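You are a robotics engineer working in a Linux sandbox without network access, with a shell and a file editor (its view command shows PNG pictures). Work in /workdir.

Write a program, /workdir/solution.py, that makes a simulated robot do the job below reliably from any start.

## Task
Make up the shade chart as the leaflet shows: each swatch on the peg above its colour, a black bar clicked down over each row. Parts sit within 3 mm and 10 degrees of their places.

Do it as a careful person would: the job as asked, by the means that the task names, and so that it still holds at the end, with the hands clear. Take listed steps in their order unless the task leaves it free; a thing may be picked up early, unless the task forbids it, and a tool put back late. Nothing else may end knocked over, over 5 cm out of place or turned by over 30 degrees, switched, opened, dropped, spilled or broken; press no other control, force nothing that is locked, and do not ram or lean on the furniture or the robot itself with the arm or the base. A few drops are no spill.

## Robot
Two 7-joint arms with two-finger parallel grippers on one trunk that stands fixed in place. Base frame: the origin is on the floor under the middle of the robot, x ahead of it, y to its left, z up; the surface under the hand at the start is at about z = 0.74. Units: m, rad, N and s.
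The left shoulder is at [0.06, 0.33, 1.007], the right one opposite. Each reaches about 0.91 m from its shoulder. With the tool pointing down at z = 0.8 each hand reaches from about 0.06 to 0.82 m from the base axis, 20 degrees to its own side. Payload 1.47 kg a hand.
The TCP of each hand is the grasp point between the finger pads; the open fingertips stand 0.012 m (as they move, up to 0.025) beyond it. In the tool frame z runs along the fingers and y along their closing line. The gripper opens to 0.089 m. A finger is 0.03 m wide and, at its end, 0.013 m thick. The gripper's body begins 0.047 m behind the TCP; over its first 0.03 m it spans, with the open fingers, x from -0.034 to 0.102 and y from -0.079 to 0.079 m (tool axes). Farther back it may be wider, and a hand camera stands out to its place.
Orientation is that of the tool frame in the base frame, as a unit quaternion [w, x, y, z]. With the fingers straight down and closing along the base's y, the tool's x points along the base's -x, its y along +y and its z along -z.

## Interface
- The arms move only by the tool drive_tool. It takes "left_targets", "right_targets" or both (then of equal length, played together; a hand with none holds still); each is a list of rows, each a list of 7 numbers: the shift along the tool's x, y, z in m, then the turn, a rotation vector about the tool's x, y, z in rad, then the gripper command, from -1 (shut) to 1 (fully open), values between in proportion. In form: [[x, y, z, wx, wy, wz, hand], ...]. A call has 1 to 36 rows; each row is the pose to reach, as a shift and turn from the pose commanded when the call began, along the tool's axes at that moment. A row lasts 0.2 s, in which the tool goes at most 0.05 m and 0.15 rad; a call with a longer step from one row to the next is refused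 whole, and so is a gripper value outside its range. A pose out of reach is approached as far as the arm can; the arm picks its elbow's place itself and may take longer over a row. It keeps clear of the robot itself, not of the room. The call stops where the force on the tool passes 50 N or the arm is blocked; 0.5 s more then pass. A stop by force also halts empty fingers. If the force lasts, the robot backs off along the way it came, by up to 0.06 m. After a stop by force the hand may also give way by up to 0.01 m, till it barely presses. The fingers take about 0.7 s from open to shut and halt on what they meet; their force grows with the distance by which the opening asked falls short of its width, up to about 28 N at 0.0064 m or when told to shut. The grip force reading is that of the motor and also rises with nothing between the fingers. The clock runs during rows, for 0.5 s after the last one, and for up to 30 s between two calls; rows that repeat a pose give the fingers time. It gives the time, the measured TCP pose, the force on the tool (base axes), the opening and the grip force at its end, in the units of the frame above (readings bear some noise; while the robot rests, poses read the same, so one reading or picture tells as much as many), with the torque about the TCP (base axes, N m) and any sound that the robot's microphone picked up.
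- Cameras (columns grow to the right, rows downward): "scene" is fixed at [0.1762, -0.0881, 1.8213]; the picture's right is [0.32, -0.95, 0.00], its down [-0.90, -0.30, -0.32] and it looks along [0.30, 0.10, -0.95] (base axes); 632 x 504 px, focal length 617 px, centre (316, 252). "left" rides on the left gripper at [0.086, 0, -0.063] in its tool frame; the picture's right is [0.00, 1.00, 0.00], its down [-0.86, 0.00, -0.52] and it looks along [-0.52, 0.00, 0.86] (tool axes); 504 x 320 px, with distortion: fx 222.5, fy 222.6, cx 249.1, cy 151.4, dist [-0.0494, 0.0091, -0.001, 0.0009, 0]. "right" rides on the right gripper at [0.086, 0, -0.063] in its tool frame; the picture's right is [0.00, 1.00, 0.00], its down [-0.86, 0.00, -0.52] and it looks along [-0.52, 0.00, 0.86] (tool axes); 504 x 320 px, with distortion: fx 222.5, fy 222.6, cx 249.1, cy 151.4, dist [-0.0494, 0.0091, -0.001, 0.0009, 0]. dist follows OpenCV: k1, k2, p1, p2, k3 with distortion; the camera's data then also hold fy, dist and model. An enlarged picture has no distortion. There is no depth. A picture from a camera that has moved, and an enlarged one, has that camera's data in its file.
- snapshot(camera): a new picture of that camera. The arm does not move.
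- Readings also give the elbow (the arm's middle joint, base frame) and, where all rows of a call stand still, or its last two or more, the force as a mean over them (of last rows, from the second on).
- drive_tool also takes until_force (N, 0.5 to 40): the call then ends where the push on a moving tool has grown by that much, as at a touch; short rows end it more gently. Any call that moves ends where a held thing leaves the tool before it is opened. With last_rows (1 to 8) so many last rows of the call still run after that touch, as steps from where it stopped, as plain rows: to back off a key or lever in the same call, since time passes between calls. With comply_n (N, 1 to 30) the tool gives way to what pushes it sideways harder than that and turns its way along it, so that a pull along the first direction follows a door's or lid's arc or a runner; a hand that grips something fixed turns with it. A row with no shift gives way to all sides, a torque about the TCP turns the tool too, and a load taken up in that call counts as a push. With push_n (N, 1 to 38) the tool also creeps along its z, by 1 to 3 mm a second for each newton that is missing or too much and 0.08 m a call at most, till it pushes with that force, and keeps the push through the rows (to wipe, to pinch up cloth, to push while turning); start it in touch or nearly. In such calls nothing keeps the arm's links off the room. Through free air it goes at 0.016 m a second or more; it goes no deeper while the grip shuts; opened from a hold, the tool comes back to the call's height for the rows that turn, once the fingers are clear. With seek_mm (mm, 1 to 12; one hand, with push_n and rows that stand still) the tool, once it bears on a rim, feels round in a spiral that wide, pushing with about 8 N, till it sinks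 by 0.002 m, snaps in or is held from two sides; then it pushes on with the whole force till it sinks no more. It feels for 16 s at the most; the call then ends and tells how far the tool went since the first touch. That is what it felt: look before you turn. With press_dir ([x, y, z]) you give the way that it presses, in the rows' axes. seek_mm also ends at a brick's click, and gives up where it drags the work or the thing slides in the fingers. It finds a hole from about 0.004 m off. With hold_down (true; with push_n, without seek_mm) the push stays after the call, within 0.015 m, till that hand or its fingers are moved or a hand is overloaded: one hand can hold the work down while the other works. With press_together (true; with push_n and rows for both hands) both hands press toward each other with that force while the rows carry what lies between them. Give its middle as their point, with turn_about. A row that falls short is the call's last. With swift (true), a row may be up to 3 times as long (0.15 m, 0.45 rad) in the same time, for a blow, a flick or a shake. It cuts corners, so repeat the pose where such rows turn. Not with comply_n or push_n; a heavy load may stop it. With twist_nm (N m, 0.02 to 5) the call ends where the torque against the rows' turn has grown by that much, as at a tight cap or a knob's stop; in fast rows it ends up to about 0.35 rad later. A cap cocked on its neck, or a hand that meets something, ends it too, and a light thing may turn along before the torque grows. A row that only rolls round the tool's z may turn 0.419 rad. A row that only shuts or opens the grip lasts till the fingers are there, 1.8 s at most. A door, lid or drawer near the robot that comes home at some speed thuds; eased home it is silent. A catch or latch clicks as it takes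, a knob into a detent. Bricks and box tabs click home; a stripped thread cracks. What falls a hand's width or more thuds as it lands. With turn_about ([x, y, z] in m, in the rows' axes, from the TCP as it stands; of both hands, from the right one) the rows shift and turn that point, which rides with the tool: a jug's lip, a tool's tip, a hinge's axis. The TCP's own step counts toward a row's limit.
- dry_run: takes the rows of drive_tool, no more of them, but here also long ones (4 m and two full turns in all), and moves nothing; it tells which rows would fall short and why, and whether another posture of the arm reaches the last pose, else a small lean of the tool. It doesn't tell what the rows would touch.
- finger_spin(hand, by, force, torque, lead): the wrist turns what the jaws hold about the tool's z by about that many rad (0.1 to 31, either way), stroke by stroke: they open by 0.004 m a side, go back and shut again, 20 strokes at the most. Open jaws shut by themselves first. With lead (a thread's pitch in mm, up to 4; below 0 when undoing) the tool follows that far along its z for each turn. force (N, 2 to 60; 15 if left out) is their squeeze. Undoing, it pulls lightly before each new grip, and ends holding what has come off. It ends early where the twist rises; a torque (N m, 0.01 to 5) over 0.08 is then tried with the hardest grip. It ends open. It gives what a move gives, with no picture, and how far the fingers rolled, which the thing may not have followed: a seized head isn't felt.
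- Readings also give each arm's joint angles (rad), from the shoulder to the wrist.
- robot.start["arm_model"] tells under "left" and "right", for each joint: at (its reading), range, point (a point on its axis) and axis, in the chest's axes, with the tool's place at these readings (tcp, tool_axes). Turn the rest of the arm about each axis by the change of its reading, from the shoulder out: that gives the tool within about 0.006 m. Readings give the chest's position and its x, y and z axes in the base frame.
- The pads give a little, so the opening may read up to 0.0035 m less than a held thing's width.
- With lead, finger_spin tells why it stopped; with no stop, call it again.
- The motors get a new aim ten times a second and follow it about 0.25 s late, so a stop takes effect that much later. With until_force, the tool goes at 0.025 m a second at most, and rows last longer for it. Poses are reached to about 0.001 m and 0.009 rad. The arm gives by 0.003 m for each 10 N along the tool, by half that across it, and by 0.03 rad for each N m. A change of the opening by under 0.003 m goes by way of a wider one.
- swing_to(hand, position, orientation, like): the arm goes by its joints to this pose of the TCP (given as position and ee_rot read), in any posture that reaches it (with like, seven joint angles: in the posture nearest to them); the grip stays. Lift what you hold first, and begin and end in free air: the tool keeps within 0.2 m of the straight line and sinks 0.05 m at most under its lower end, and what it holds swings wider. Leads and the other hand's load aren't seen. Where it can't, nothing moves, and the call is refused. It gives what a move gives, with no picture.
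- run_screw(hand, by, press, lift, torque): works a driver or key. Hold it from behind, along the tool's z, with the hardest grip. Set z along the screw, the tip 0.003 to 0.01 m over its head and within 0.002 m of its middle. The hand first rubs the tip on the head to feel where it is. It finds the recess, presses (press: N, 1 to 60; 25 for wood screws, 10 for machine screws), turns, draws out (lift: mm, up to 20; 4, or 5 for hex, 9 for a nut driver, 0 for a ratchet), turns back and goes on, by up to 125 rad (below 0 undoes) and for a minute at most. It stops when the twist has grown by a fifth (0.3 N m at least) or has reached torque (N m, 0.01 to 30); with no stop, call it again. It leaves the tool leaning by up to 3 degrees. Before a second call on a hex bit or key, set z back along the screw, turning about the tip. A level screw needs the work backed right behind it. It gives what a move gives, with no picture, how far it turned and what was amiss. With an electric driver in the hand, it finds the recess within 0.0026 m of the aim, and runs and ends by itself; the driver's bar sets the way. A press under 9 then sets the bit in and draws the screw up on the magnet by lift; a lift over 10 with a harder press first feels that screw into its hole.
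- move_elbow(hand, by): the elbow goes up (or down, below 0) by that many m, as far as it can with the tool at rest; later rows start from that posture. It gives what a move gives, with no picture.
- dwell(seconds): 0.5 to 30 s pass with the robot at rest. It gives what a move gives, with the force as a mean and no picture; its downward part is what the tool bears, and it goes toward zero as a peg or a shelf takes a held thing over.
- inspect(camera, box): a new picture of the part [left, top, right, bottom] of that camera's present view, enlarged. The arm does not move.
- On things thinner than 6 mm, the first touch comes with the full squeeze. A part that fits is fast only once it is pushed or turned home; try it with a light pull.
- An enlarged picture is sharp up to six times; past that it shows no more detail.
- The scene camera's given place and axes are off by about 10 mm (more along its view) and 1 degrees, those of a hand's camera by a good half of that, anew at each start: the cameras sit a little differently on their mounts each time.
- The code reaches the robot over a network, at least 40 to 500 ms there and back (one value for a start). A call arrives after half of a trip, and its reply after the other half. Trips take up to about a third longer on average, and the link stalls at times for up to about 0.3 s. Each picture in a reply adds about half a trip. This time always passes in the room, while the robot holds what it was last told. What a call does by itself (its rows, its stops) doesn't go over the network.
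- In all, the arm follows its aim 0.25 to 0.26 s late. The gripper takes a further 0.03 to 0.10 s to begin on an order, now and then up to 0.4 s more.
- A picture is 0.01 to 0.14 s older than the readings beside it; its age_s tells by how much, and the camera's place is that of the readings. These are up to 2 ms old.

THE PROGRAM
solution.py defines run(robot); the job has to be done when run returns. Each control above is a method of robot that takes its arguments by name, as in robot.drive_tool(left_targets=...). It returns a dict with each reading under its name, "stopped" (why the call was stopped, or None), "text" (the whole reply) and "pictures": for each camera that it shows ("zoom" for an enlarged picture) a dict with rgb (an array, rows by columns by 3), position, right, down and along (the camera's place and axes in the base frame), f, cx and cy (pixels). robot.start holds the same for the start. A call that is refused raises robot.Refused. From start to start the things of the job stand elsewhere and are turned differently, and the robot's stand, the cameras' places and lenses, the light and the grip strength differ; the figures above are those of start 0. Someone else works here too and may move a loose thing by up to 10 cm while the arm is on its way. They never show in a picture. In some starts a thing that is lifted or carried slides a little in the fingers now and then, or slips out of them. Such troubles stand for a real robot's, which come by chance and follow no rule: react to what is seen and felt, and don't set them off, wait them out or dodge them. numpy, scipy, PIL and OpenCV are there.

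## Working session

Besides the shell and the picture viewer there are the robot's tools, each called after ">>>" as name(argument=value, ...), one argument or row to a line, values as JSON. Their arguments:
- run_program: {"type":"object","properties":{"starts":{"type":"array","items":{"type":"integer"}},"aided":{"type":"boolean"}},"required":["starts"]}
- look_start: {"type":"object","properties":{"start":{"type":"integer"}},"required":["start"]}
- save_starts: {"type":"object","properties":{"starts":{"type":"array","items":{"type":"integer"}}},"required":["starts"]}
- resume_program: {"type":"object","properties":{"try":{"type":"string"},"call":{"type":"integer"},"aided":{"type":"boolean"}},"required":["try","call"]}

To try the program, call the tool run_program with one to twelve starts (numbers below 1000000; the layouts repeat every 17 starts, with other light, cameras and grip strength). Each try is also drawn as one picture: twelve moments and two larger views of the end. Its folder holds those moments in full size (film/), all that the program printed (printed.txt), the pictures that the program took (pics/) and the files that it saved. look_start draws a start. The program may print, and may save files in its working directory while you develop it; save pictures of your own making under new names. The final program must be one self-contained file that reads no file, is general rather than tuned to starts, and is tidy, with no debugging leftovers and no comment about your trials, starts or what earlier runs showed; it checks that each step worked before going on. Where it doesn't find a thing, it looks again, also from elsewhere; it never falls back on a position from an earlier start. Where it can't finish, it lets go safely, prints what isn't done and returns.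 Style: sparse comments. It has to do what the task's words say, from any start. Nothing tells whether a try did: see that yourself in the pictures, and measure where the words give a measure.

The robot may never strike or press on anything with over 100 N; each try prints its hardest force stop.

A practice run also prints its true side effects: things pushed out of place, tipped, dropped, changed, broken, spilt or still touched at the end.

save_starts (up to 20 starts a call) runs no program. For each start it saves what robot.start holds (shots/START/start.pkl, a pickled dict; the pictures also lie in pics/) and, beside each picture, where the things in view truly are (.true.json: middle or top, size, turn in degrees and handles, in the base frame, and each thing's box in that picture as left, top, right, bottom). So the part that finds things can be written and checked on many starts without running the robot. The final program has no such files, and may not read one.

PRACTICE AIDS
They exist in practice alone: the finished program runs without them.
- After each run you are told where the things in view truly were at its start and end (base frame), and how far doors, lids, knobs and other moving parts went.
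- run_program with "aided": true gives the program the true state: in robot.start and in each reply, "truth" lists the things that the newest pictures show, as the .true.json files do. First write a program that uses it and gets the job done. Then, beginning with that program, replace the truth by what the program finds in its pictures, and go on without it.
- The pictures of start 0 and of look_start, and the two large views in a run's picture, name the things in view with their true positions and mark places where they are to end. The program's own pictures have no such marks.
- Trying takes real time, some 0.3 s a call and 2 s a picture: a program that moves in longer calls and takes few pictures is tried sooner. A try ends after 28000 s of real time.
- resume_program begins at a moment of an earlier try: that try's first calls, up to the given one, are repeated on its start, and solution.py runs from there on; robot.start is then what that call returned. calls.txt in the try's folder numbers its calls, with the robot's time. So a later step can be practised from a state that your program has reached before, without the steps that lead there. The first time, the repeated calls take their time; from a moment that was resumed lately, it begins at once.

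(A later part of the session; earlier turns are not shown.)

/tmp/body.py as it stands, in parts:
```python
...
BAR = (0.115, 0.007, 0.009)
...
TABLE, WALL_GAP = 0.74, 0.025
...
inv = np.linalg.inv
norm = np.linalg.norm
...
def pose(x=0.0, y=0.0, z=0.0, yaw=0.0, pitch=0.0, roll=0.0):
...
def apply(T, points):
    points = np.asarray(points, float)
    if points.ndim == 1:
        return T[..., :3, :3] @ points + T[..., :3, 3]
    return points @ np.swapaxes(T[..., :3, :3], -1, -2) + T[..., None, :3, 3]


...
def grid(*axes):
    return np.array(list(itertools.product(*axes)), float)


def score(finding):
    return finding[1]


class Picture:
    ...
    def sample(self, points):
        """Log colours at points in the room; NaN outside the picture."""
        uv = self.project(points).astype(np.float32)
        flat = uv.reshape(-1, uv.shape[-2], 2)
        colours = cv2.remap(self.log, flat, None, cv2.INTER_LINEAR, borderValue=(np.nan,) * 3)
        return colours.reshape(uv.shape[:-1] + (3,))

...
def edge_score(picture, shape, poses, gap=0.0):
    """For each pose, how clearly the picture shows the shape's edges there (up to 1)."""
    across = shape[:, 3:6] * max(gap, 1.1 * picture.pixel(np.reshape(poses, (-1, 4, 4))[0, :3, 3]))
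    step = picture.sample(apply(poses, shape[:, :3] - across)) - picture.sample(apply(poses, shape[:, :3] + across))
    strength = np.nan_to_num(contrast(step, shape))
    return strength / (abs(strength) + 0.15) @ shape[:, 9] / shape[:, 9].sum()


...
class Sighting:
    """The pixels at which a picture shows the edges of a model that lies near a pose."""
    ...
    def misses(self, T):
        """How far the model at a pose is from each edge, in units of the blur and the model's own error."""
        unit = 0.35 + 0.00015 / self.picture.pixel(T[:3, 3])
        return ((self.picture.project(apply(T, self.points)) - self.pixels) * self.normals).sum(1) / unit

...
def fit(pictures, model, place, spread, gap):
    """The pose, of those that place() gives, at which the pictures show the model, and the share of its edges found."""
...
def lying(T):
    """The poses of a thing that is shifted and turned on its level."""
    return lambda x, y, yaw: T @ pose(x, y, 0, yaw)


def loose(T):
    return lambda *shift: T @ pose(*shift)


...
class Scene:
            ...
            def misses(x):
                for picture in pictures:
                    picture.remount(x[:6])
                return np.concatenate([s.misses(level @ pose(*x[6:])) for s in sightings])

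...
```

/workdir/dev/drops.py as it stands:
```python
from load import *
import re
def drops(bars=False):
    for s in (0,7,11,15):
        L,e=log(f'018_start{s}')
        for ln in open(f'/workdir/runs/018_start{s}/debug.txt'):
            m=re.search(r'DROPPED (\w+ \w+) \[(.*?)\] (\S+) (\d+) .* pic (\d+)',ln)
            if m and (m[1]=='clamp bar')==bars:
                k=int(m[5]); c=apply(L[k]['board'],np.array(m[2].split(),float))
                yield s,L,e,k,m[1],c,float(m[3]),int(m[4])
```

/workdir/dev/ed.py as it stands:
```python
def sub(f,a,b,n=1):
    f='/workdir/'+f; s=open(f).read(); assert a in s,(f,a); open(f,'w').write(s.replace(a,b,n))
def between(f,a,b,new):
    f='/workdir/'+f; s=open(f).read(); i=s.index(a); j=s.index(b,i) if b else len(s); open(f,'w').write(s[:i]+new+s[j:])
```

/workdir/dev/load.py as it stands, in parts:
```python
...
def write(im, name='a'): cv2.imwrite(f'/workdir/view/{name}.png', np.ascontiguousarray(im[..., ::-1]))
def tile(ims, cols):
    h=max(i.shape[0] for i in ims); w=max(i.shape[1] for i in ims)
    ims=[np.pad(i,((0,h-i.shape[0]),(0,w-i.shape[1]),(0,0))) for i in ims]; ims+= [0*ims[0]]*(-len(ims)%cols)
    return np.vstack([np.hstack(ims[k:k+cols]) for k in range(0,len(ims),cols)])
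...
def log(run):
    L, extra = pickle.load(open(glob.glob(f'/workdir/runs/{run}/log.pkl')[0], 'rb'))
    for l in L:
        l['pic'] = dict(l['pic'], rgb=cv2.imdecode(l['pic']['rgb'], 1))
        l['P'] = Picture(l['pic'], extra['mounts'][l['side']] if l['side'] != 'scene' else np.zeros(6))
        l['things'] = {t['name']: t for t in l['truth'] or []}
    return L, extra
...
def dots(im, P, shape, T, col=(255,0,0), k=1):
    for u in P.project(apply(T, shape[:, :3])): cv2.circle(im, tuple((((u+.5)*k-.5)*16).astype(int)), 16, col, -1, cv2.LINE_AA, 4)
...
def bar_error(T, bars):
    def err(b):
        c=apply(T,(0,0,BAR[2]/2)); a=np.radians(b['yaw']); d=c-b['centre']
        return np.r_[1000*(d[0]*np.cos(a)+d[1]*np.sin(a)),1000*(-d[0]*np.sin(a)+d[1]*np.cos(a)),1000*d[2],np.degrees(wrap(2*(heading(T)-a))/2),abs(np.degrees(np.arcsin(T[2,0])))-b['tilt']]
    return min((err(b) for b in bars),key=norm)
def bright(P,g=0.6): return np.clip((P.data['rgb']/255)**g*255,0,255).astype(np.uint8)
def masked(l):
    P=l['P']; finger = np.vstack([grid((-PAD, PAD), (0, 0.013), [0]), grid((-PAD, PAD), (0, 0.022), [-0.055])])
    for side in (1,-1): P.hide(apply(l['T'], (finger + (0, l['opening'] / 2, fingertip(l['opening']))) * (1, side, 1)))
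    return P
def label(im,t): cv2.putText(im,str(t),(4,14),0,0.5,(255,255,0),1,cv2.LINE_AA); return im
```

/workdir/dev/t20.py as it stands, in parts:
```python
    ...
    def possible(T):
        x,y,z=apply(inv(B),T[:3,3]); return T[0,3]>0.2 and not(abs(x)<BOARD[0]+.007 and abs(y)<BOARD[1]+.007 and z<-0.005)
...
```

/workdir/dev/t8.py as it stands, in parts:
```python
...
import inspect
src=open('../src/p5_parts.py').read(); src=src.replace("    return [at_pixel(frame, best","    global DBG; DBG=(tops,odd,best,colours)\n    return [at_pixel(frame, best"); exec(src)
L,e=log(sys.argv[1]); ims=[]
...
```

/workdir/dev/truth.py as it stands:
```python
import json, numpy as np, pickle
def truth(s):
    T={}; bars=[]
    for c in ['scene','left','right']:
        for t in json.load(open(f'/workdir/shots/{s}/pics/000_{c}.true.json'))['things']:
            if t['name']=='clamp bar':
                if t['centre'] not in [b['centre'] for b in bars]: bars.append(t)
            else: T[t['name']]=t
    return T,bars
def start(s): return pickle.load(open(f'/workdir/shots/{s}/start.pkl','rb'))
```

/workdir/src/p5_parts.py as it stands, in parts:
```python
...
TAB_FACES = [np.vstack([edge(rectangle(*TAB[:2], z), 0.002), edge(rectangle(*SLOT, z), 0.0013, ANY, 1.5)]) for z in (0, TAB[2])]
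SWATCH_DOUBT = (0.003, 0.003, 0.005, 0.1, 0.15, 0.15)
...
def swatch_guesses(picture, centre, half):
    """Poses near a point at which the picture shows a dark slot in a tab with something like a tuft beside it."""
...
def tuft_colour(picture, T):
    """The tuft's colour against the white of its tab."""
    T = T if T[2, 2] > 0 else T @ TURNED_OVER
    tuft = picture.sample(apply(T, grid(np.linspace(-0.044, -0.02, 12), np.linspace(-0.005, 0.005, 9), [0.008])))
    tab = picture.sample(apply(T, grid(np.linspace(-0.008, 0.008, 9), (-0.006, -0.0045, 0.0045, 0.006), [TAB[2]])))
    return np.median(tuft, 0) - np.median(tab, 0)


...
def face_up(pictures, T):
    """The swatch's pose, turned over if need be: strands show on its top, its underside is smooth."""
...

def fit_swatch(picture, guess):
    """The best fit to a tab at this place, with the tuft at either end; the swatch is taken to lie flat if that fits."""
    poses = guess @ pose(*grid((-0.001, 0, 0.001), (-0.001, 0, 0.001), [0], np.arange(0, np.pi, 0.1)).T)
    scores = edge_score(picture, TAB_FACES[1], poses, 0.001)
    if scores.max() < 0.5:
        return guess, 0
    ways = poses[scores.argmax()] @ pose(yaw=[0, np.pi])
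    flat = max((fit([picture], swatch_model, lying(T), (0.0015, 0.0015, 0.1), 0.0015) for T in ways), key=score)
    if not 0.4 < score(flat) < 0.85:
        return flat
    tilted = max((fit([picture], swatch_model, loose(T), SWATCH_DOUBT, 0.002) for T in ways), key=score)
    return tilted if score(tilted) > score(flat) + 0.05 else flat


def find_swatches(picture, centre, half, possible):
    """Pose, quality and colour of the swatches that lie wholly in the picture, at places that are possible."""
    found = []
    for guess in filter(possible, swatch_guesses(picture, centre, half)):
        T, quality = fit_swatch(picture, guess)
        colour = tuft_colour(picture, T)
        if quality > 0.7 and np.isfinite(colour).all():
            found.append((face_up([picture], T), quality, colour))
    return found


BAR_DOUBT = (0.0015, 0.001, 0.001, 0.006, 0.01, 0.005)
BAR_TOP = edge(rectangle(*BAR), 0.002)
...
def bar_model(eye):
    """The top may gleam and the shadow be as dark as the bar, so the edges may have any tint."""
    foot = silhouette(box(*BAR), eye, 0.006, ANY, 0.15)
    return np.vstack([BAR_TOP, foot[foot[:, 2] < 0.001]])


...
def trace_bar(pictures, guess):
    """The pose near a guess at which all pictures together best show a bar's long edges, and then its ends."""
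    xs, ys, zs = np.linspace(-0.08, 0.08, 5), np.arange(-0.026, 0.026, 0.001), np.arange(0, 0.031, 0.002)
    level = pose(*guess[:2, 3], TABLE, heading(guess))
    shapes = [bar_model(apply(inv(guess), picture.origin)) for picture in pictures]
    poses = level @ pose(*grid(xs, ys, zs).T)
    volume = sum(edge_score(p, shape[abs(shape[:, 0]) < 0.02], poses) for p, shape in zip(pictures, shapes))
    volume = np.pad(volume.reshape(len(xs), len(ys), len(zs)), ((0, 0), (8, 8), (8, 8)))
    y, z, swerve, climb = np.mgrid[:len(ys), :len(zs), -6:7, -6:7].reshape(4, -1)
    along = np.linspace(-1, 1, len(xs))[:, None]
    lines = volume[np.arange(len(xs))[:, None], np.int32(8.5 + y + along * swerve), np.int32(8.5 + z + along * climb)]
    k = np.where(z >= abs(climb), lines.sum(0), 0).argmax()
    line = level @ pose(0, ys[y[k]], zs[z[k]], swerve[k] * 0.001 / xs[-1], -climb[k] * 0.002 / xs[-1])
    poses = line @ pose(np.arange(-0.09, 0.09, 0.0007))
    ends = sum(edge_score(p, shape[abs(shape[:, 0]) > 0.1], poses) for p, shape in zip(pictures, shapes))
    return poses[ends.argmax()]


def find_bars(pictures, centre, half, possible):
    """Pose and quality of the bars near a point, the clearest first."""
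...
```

```bash
cd /workdir/dev; export OPENBLAS_NUM_THREADS=1; python - <<'E'
from ed import *
between('src/p5_parts.py','def fit_swatch','BAR_DOUBT =','''def fit_swatch(picture, guess):
    """The best fit to a tab at this place, with the tuft at either end; the swatch is taken to lie flat if that fits."""
    poses = guess @ pose(*grid((-0.001, 0, 0.001), (-0.001, 0, 0.001), [0], np.arange(0, np.pi, 0.1)).T)
    scores = edge_score(picture, TAB_FACES[1], poses, 0.001)
    ways = [T for T in poses[scores.argmax()] @ pose(yaw=[0, np.pi]) if np.isfinite(tuft_colour(picture, T)).all()]
    if scores.max() < 0.5 or not ways:
        return guess, 0
    flat = max((fit([picture], swatch_model, lying(T), (0.0015, 0.0015, 0.1), 0.0015) for T in ways), key=score)
    if not 0.4 < score(flat) < 0.85:
        return flat
    tilted = max((fit([picture], swatch_model, loose(T), SWATCH_DOUBT, 0.002) for T in ways), key=score)
    return tilted if score(tilted) > score(flat) + 0.05 else flat


def find_swatches(picture, centre, half, possible):
    """Pose, quality and colour of the swatches that lie wholly in the picture, at places that are possible."""
    found = []
    for guess in filter(possible, swatch_guesses(picture, centre, half)):
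        T, quality = fit_swatch(picture, guess)
        colour = tuft_colour(picture, T)
        if quality > 0.75 and np.isfinite(colour).all():
            found.append((face_up([picture], T), quality, colour))
    return found


''')
sub('src/p5_parts.py',"np.arange(0, 0.031, 0.002)","np.arange(0, 0.045, 0.002)")
sub('src/p5_parts.py',"((0, 0), (8, 8), (8, 8))","((0, 0), (8, 8), (12, 12))")
sub('src/p5_parts.py',"-6:7, -6:7]","-6:7, -11:12]")
sub('src/p5_parts.py',"np.int32(8.5 + z + along * climb)","np.int32(12.5 + z + along * climb)")
E
cat > u13.py <<'E'
from drops import *
for s,L,e,k,name,c,yaw,tilt in drops(True):
    ps=[masked(L[k+j]) for j in (1,2,3,4)]; t0=time.time()
    bars={tuple(t['centre']):t for j in (1,2,3,4) for t in L[k+j]['truth'] if t['name']=='clamp bar'}
    bars=[dict(b,tilt=min(b['tilt'],180-b['tilt'])) for b in bars.values()]
    F=find_bars(ps,np.r_[c[:2],TABLE],0.26,lambda T:T[0,3]>0.16 and T[0,3]<L[k]['board'][0,3]+0.2)
    print(s,k,'tilt',tilt,'n',len(bars),'%.0fs'%(time.time()-t0),[(round(float(q),2),'*' if norm(apply(T,(0,0,0.0045))-c)<0.02 else '',bar_error(T,bars).round().astype(int).tolist()) for T,q in F])
E
python u13.py; cat > u14.py <<'E'
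from load import *
import os
for run in sorted(os.listdir('/workdir/runs')):
    if run[:3] not in ('011','012','016','017','018'): continue
    try: L,e=log(run)
    except Exception: continue
    d={}
    for f in e['fits']:
        if f['stack'][0]=='measure' and f['spread'][3]<0.05 or f['stack'][0]=='find_bars' and f['q']>0.4: d.setdefault(f['stack'][1],[]).append(round(float(f['q']),2))
    if d: print(run,d)
E
python u14.py
```

```text
0 84 tilt 168 n 3 10s [(0.54, '*', [0, 1, -1, 0, -6])]
0 90 tilt 12 n 3 12s [(0.75, '', [0, 0, -1, -1, 1]), (0.6, '*', [1, 1, -1, 0, -6]), (0.53, '', [-1, 1, -1, 0, -7])]
0 96 tilt 12 n 3 8s [(0.62, '*', [0, 1, -1, 0, -5]), (0.52, '', [0, 1, -1, 0, -5])]
7 88 tilt 170 n 3 11s [(0.57, '*', [-1, 0, -2, 0, -4])]
11 80 tilt 0 n 3 9s [(0.56, '*', [0, -1, 0, 0, 0])]
11 86 tilt 166 n 3 9s [(0.61, '*', [-1, -1, -1, 0, -7]), (0.59, '', [0, 0, 0, 0, 0])]
11 92 tilt 0 n 3 8s [(0.7, '*', [0, -1, 0, 0, 1]), (0.6, '', [0, 0, 0, 0, 0]), (0.6, '', [-1, -1, -1, 0, -7])]
15 79 tilt 9 n 3 7s [(0.65, '*', [-1, 1, 0, 0, -2])]
15 85 tilt 180 n 3 6s [(0.86, '', [-2, 1, 1, 0, 0]), (0.72, '*', [1, 0, 0, -1, 0]), (0.71, '', [-1, 0, 2, -1, -2])]
15 91 tilt 4 n 3 6s [(0.77, '', [1, 0, 0, -1, 0]), (0.7, '*', [0, -1, -1, 0, 0]), (0.63, '', [-1, 1, 0, 0, -2])]
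011_start13 {'survey_bars': [0.66, 0.71, 0.75], 'pick_up': [0.87, 0.96, 0.61], 'put_on': [0.81, 0.75, 0.7]}
011_start14 {'survey_bars': [0.64, 0.64, 0.65, 0.64, 0.65], 'pick_up': [0.83, 0.86, 0.57], 'put_on': [0.69, 0.7, 0.72]}
012_start1 {'survey_bars': [0.53, 0.57, 0.55, 0.58, 0.53, 0.55, 0.57, 0.57, 0.53, 0.56, 0.57, 0.53, 0.57, 0.55, 0.57, 0.71, 0.73, 0.57, 0.57, 0.58, 0.73, 0.71, 0.73, 0.58, 0.69, 0.73, 0.66, 0.69, 0.74, 0.69, 0.67, 0.72, 0.69, 0.71, 0.71, 0.69, 0.71, 0.67, 0.72, 0.68, 0.65, 0.78, 0.69, 0.73, 0.74, 0.73, 0.67, 0.73, 0.64, 0.62, 0.52, 0.68, 0.52, 0.52, 0.52, 0.52, 0.61], 'pick_up': [0.95, 0.9, 0.82, 0.94, 0.65, 0.82, 0.69, 0.89, 0.93, 0.93, 0.85, 0.87], 'put_on': [0.61, 0.76, 0.82]}
012_start5 {'survey_bars': [0.64, 0.68, 0.77, 0.68, 0.64, 0.67, 0.64, 0.67], 'pick_up': [0.61, 0.88, 0.86], 'put_on': [0.73, 0.67, 0.63]}
012_start9 {'survey_bars': [0.61, 0.59, 0.6, 0.59, 0.59, 0.59, 0.6, 0.59, 0.59, 0.59, 0.6, 0.6, 0.59], 'pick_up': [0.67, 0.84, 0.84], 'put_on': [0.83, 0.67, 0.65]}
016_start10 {'survey_bars': [0.68, 0.53, 0.75, 0.53, 0.68, 0.68, 0.53, 0.54, 0.71, 0.68, 0.46, 0.61, 0.55, 0.54, 0.6, 0.41, 0.43, 0.5, 0.41, 0.42, 0.67, 0.64, 0.67, 0.67, 0.51, 0.62, 0.64, 0.62, 0.62, 0.74, 0.74, 0.68, 0.68, 0.43, 0.47, 0.47, 0.68, 0.68, 0.42, 0.68, 0.49, 0.42, 0.49, 0.49, 0.49, 0.47, 0.64, 0.46, 0.46, 0.44, 0.46, 0.69, 0.46, 0.69, 0.69, 0.71, 0.71, 0.69, 0.69, 0.43, 0.4], 'pick_up': [0.87, 0.75, 0.64], 'put_on': [0.82, 0.66]}
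016_start2 {'survey_bars': [0.61, 0.62, 0.66, 0.62, 0.62, 0.58, 0.58, 0.58, 0.58, 0.56, 0.56, 0.56, 0.56, 0.53, 0.53, 0.53, 0.53, 0.56, 0.4, 0.56, 0.56, 0.56], 'pick_up': [0.83, 0.78, 0.54, 0.49, 0.54, 0.54, 0.7], 'put_on': [0.78, 0.68, 0.59]}
016_start3 {'survey_bars': [0.64, 0.64, 0.68, 0.64, 0.64, 0.64, 0.66, 0.67, 0.72], 'pick_up': [0.88, 0.89, 0.82, 0.86], 'put_on': [0.79, 0.67, 0.74]}
016_start4 {'survey_bars': [0.56, 0.6, 0.57, 0.44, 0.6, 0.56, 0.58, 0.56, 0.6, 0.58, 0.48, 0.56, 0.6, 0.58], 'pick_up': [0.59, 0.87, 0.59], 'put_on': [0.83, 0.67, 0.68]}
018_start0 {'survey_bars': [0.64, 0.68, 0.72, 0.64, 0.63], 'pick_up': [0.85, 0.8, 0.77]}
018_start11 {'survey_bars': [0.66, 0.72, 0.71, 0.52, 0.71], 'pick_up': [0.89, 0.55, 0.59]}
018_start15 {'survey_bars': [0.64, 0.69, 0.74], 'pick_up': [0.83, 0.74, 0.64]}
018_start7 {'survey_bars': [0.64, 0.65, 0.67, 0.65, 0.64, 0.64, 0.64, 0.65], 'pick_up': [0.83, 0.85, 0.81]}
```

```bash
cd /workdir/dev; export OPENBLAS_NUM_THREADS=1; cat > u15.py <<'E'
from load import *
ims=[]
for run in ('016_start2','018_start11','011_start14','016_start4'):
    L,e=log(run)
    fs=[f for f in e['fits'] if f['stack'][:2]==['measure','pick_up'] and f['spread'][3]<0.05]
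    f=min(fs,key=lambda f:f['q']); l=L[f['pics'][0]]; P=masked(l); T=f['T']
    im=cv2.resize(bright(P,0.5),None,fx=1,fy=1); S=Sighting(P,bar_model,T,0.0006)
    dots(im,P,bar_model(apply(inv(T),P.origin)),T,(255,0,0))
    for u,m in zip(S.pixels,S.misses(T)):
        if abs(m)<2: cv2.circle(im,tuple(u.round().astype(int)),2,(0,255,0),-1)
    bars=[t for t in l['truth'] if t['name']=='clamp bar']
    print(run,f['q'],S.coverage,bar_error(T,bars).round(1))
    ims.append(label(im,run))
write(tile(ims,2))
E
python u15.py
```

```text
016_start2 0.4867798082942505 1.0 [ 2.8 -0.6  1.  -0.2  0.2]
018_start11 0.5500269677921489 1.0 [-2.2  0.5  1.1 -0.3  0.2]
011_start14 0.5667777799644292 1.0 [1.5 0.8 0.5 0.2 0. ]
016_start4 0.5872725314108636 1.0 [-1.6 -0.6  0.7 -0.3  0.5]
```

View /workdir/view/a.png

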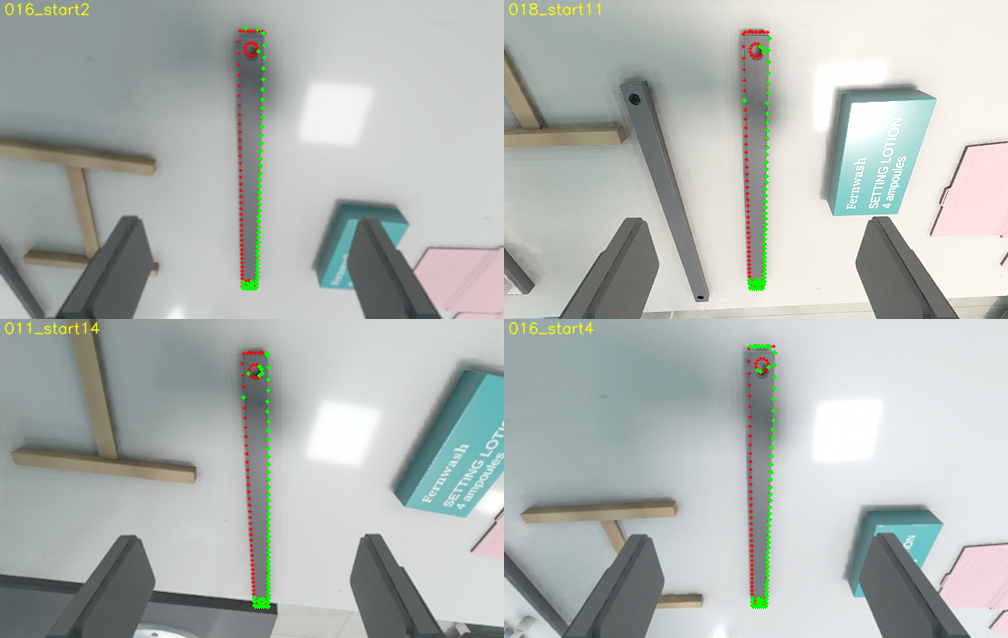

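```bash
cd /workdir/dev; export OPENBLAS_NUM_THREADS=1; cat > u16.py <<'E'
from load import *
import os
def quality(ps,T,within):
    S=[Sighting(p,bar_model,T,0.0012) for p in ps]
    return sum(s.weights@(abs(s.misses(T))<within)/max(s.expected,1e-6)*s.coverage for s in S)/max(sum(s.coverage for s in S),0.3)
def darkness(ps,T):
    pts=grid(np.linspace(-0.095,0.095,20),(-0.015,0,0.015),[BAR[2]]).reshape(20,3,3)
    c=np.vstack([p.sample(apply(T,pts)).max(-1) for p in ps])
    return np.nanmedian(np.minimum(c[:,0],c[:,2])-c[:,1])
R={}
for run in sorted(os.listdir('/workdir/runs')):
    if run[:3] not in ('011','012','016','018'): continue
    try: L,e=log(run)
    except Exception: continue
    for l in L:
        if l['side']!='scene': masked(l)
    picks=[]
    for f in e['fits']:
        kind='survey' if f['stack'][0]=='find_bars' else f['stack'][1] if f['stack'][0]=='measure' and f['spread'][3]<0.05 else None
        if not kind or not f['pics']: continue
        ps=[L[k]['P'] for k in f['pics']]; bars=[dict(t,tilt=min(t['tilt'],180-t['tilt'])) for k in f['pics'] for t in L[k]['truth'] or [] if t['name']=='clamp bar']
        if not bars: continue
        def add(kind,T,q):
            err=bar_error(T,bars); ok=abs(err[0])<6 and abs(err[1])<3 and abs(err[2])<5
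            if ok or abs(err[1])>8: R.setdefault((kind,bool(ok)),[]).append((q,quality(ps,T,4),quality(ps,T,6),darkness(ps,T)))
        add(kind,f['T'],f['q'])
        if kind=='pick_up':
            for T in picks: add('pick_up',*fit(ps,bar_model,loose(T),(0.002, 0.0015, 0.0015, 0.01, 0.012, 0.005),0.002))
            picks.append(f['T'])
for k,v in sorted(R.items()):
    v=np.array(v); print(k,len(v),'pct',(0,5,50) if k[1] else (50,95,100)); print(np.nanpercentile(v,(0,5,50) if k[1] else (50,95,100),axis=0).T.round(2).tolist())
v=np.array(R['survey',False]); print(v[np.argsort(-v[:,1])[:12]].round(2))
E
python u16.py 2>&1 | grep -v Warn
```

```text
  return np.nanmedian(np.minimum(c[:,0],c[:,2])-c[:,1])
('pick_up', False) 78 pct (50, 95, 100)
[[0.07, 0.33, 0.53], [0.1, 0.4, 0.51], [0.13, 0.47, 0.67], [-0.03, 0.02, 0.13]]
('pick_up', True) 98 pct (0, 5, 50)
[[0.49, 0.53, 0.82], [0.58, 0.64, 0.89], [0.65, 0.72, 0.91], [-1.72, -0.2, 0.68]]
('put_on', True) 26 pct (0, 5, 50)
[[0.59, 0.62, 0.7], [0.64, 0.7, 0.76], [0.76, 0.79, 0.85], [0.25, 0.26, 0.46]]
('survey', False) 133 pct (50, 95, 100)
[[0.27, 0.49, 0.55], [0.36, 0.62, 0.68], [0.44, 0.75, 0.78], [-0.02, 0.07, 0.77]]
('survey', True) 184 pct (0, 5, 50)
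[[0.51, 0.53, 0.64], [0.59, 0.64, 0.72], [0.69, 0.74, 0.83], [-0.15, 0.08, 0.55]]
[[ 0.55  0.68  0.78 -0.03]
 [ 0.54  0.64  0.77 -0.03]
 [ 0.4   0.64  0.71 -0.17]
 [ 0.42  0.64  0.74 -0.51]
 [ 0.41  0.63  0.73 -0.51]
 [ 0.41  0.63  0.73 -0.51]
 [ 0.46  0.62  0.66 -0.55]
 [ 0.46  0.62  0.7  -0.2 ]
 [ 0.47  0.62  0.72  0.18]
 [ 0.43  0.61  0.74 -0.48]
 [ 0.42  0.61  0.75  0.73]
 [ 0.42  0.61  0.74  0.77]]
```

```bash
cd /workdir/dev; export OPENBLAS_NUM_THREADS=1; cat >> u16.py <<'E'
print()
for k,v in sorted(R.items()):
    v=np.array(v); c=np.sort(v[:,0]+0.3*np.clip(np.nan_to_num(v[:,3]),0,0.4)).round(2); print(k,c[:8] if k[1] else c[-8:])
E
python u16.py 2>&1 | tail -5
```

```text
('pick_up', False) [0.25 0.26 0.28 0.3  0.5  0.5  0.5  0.53]
('pick_up', True) [0.61 0.62 0.63 0.63 0.65 0.65 0.65 0.65]
('put_on', True) [0.71 0.73 0.74 0.75 0.75 0.77 0.77 0.79]
('survey', False) [0.5  0.52 0.53 0.54 0.54 0.54 0.55 0.55]
('survey', True) [0.61 0.61 0.61 0.61 0.63 0.64 0.64 0.64]
```

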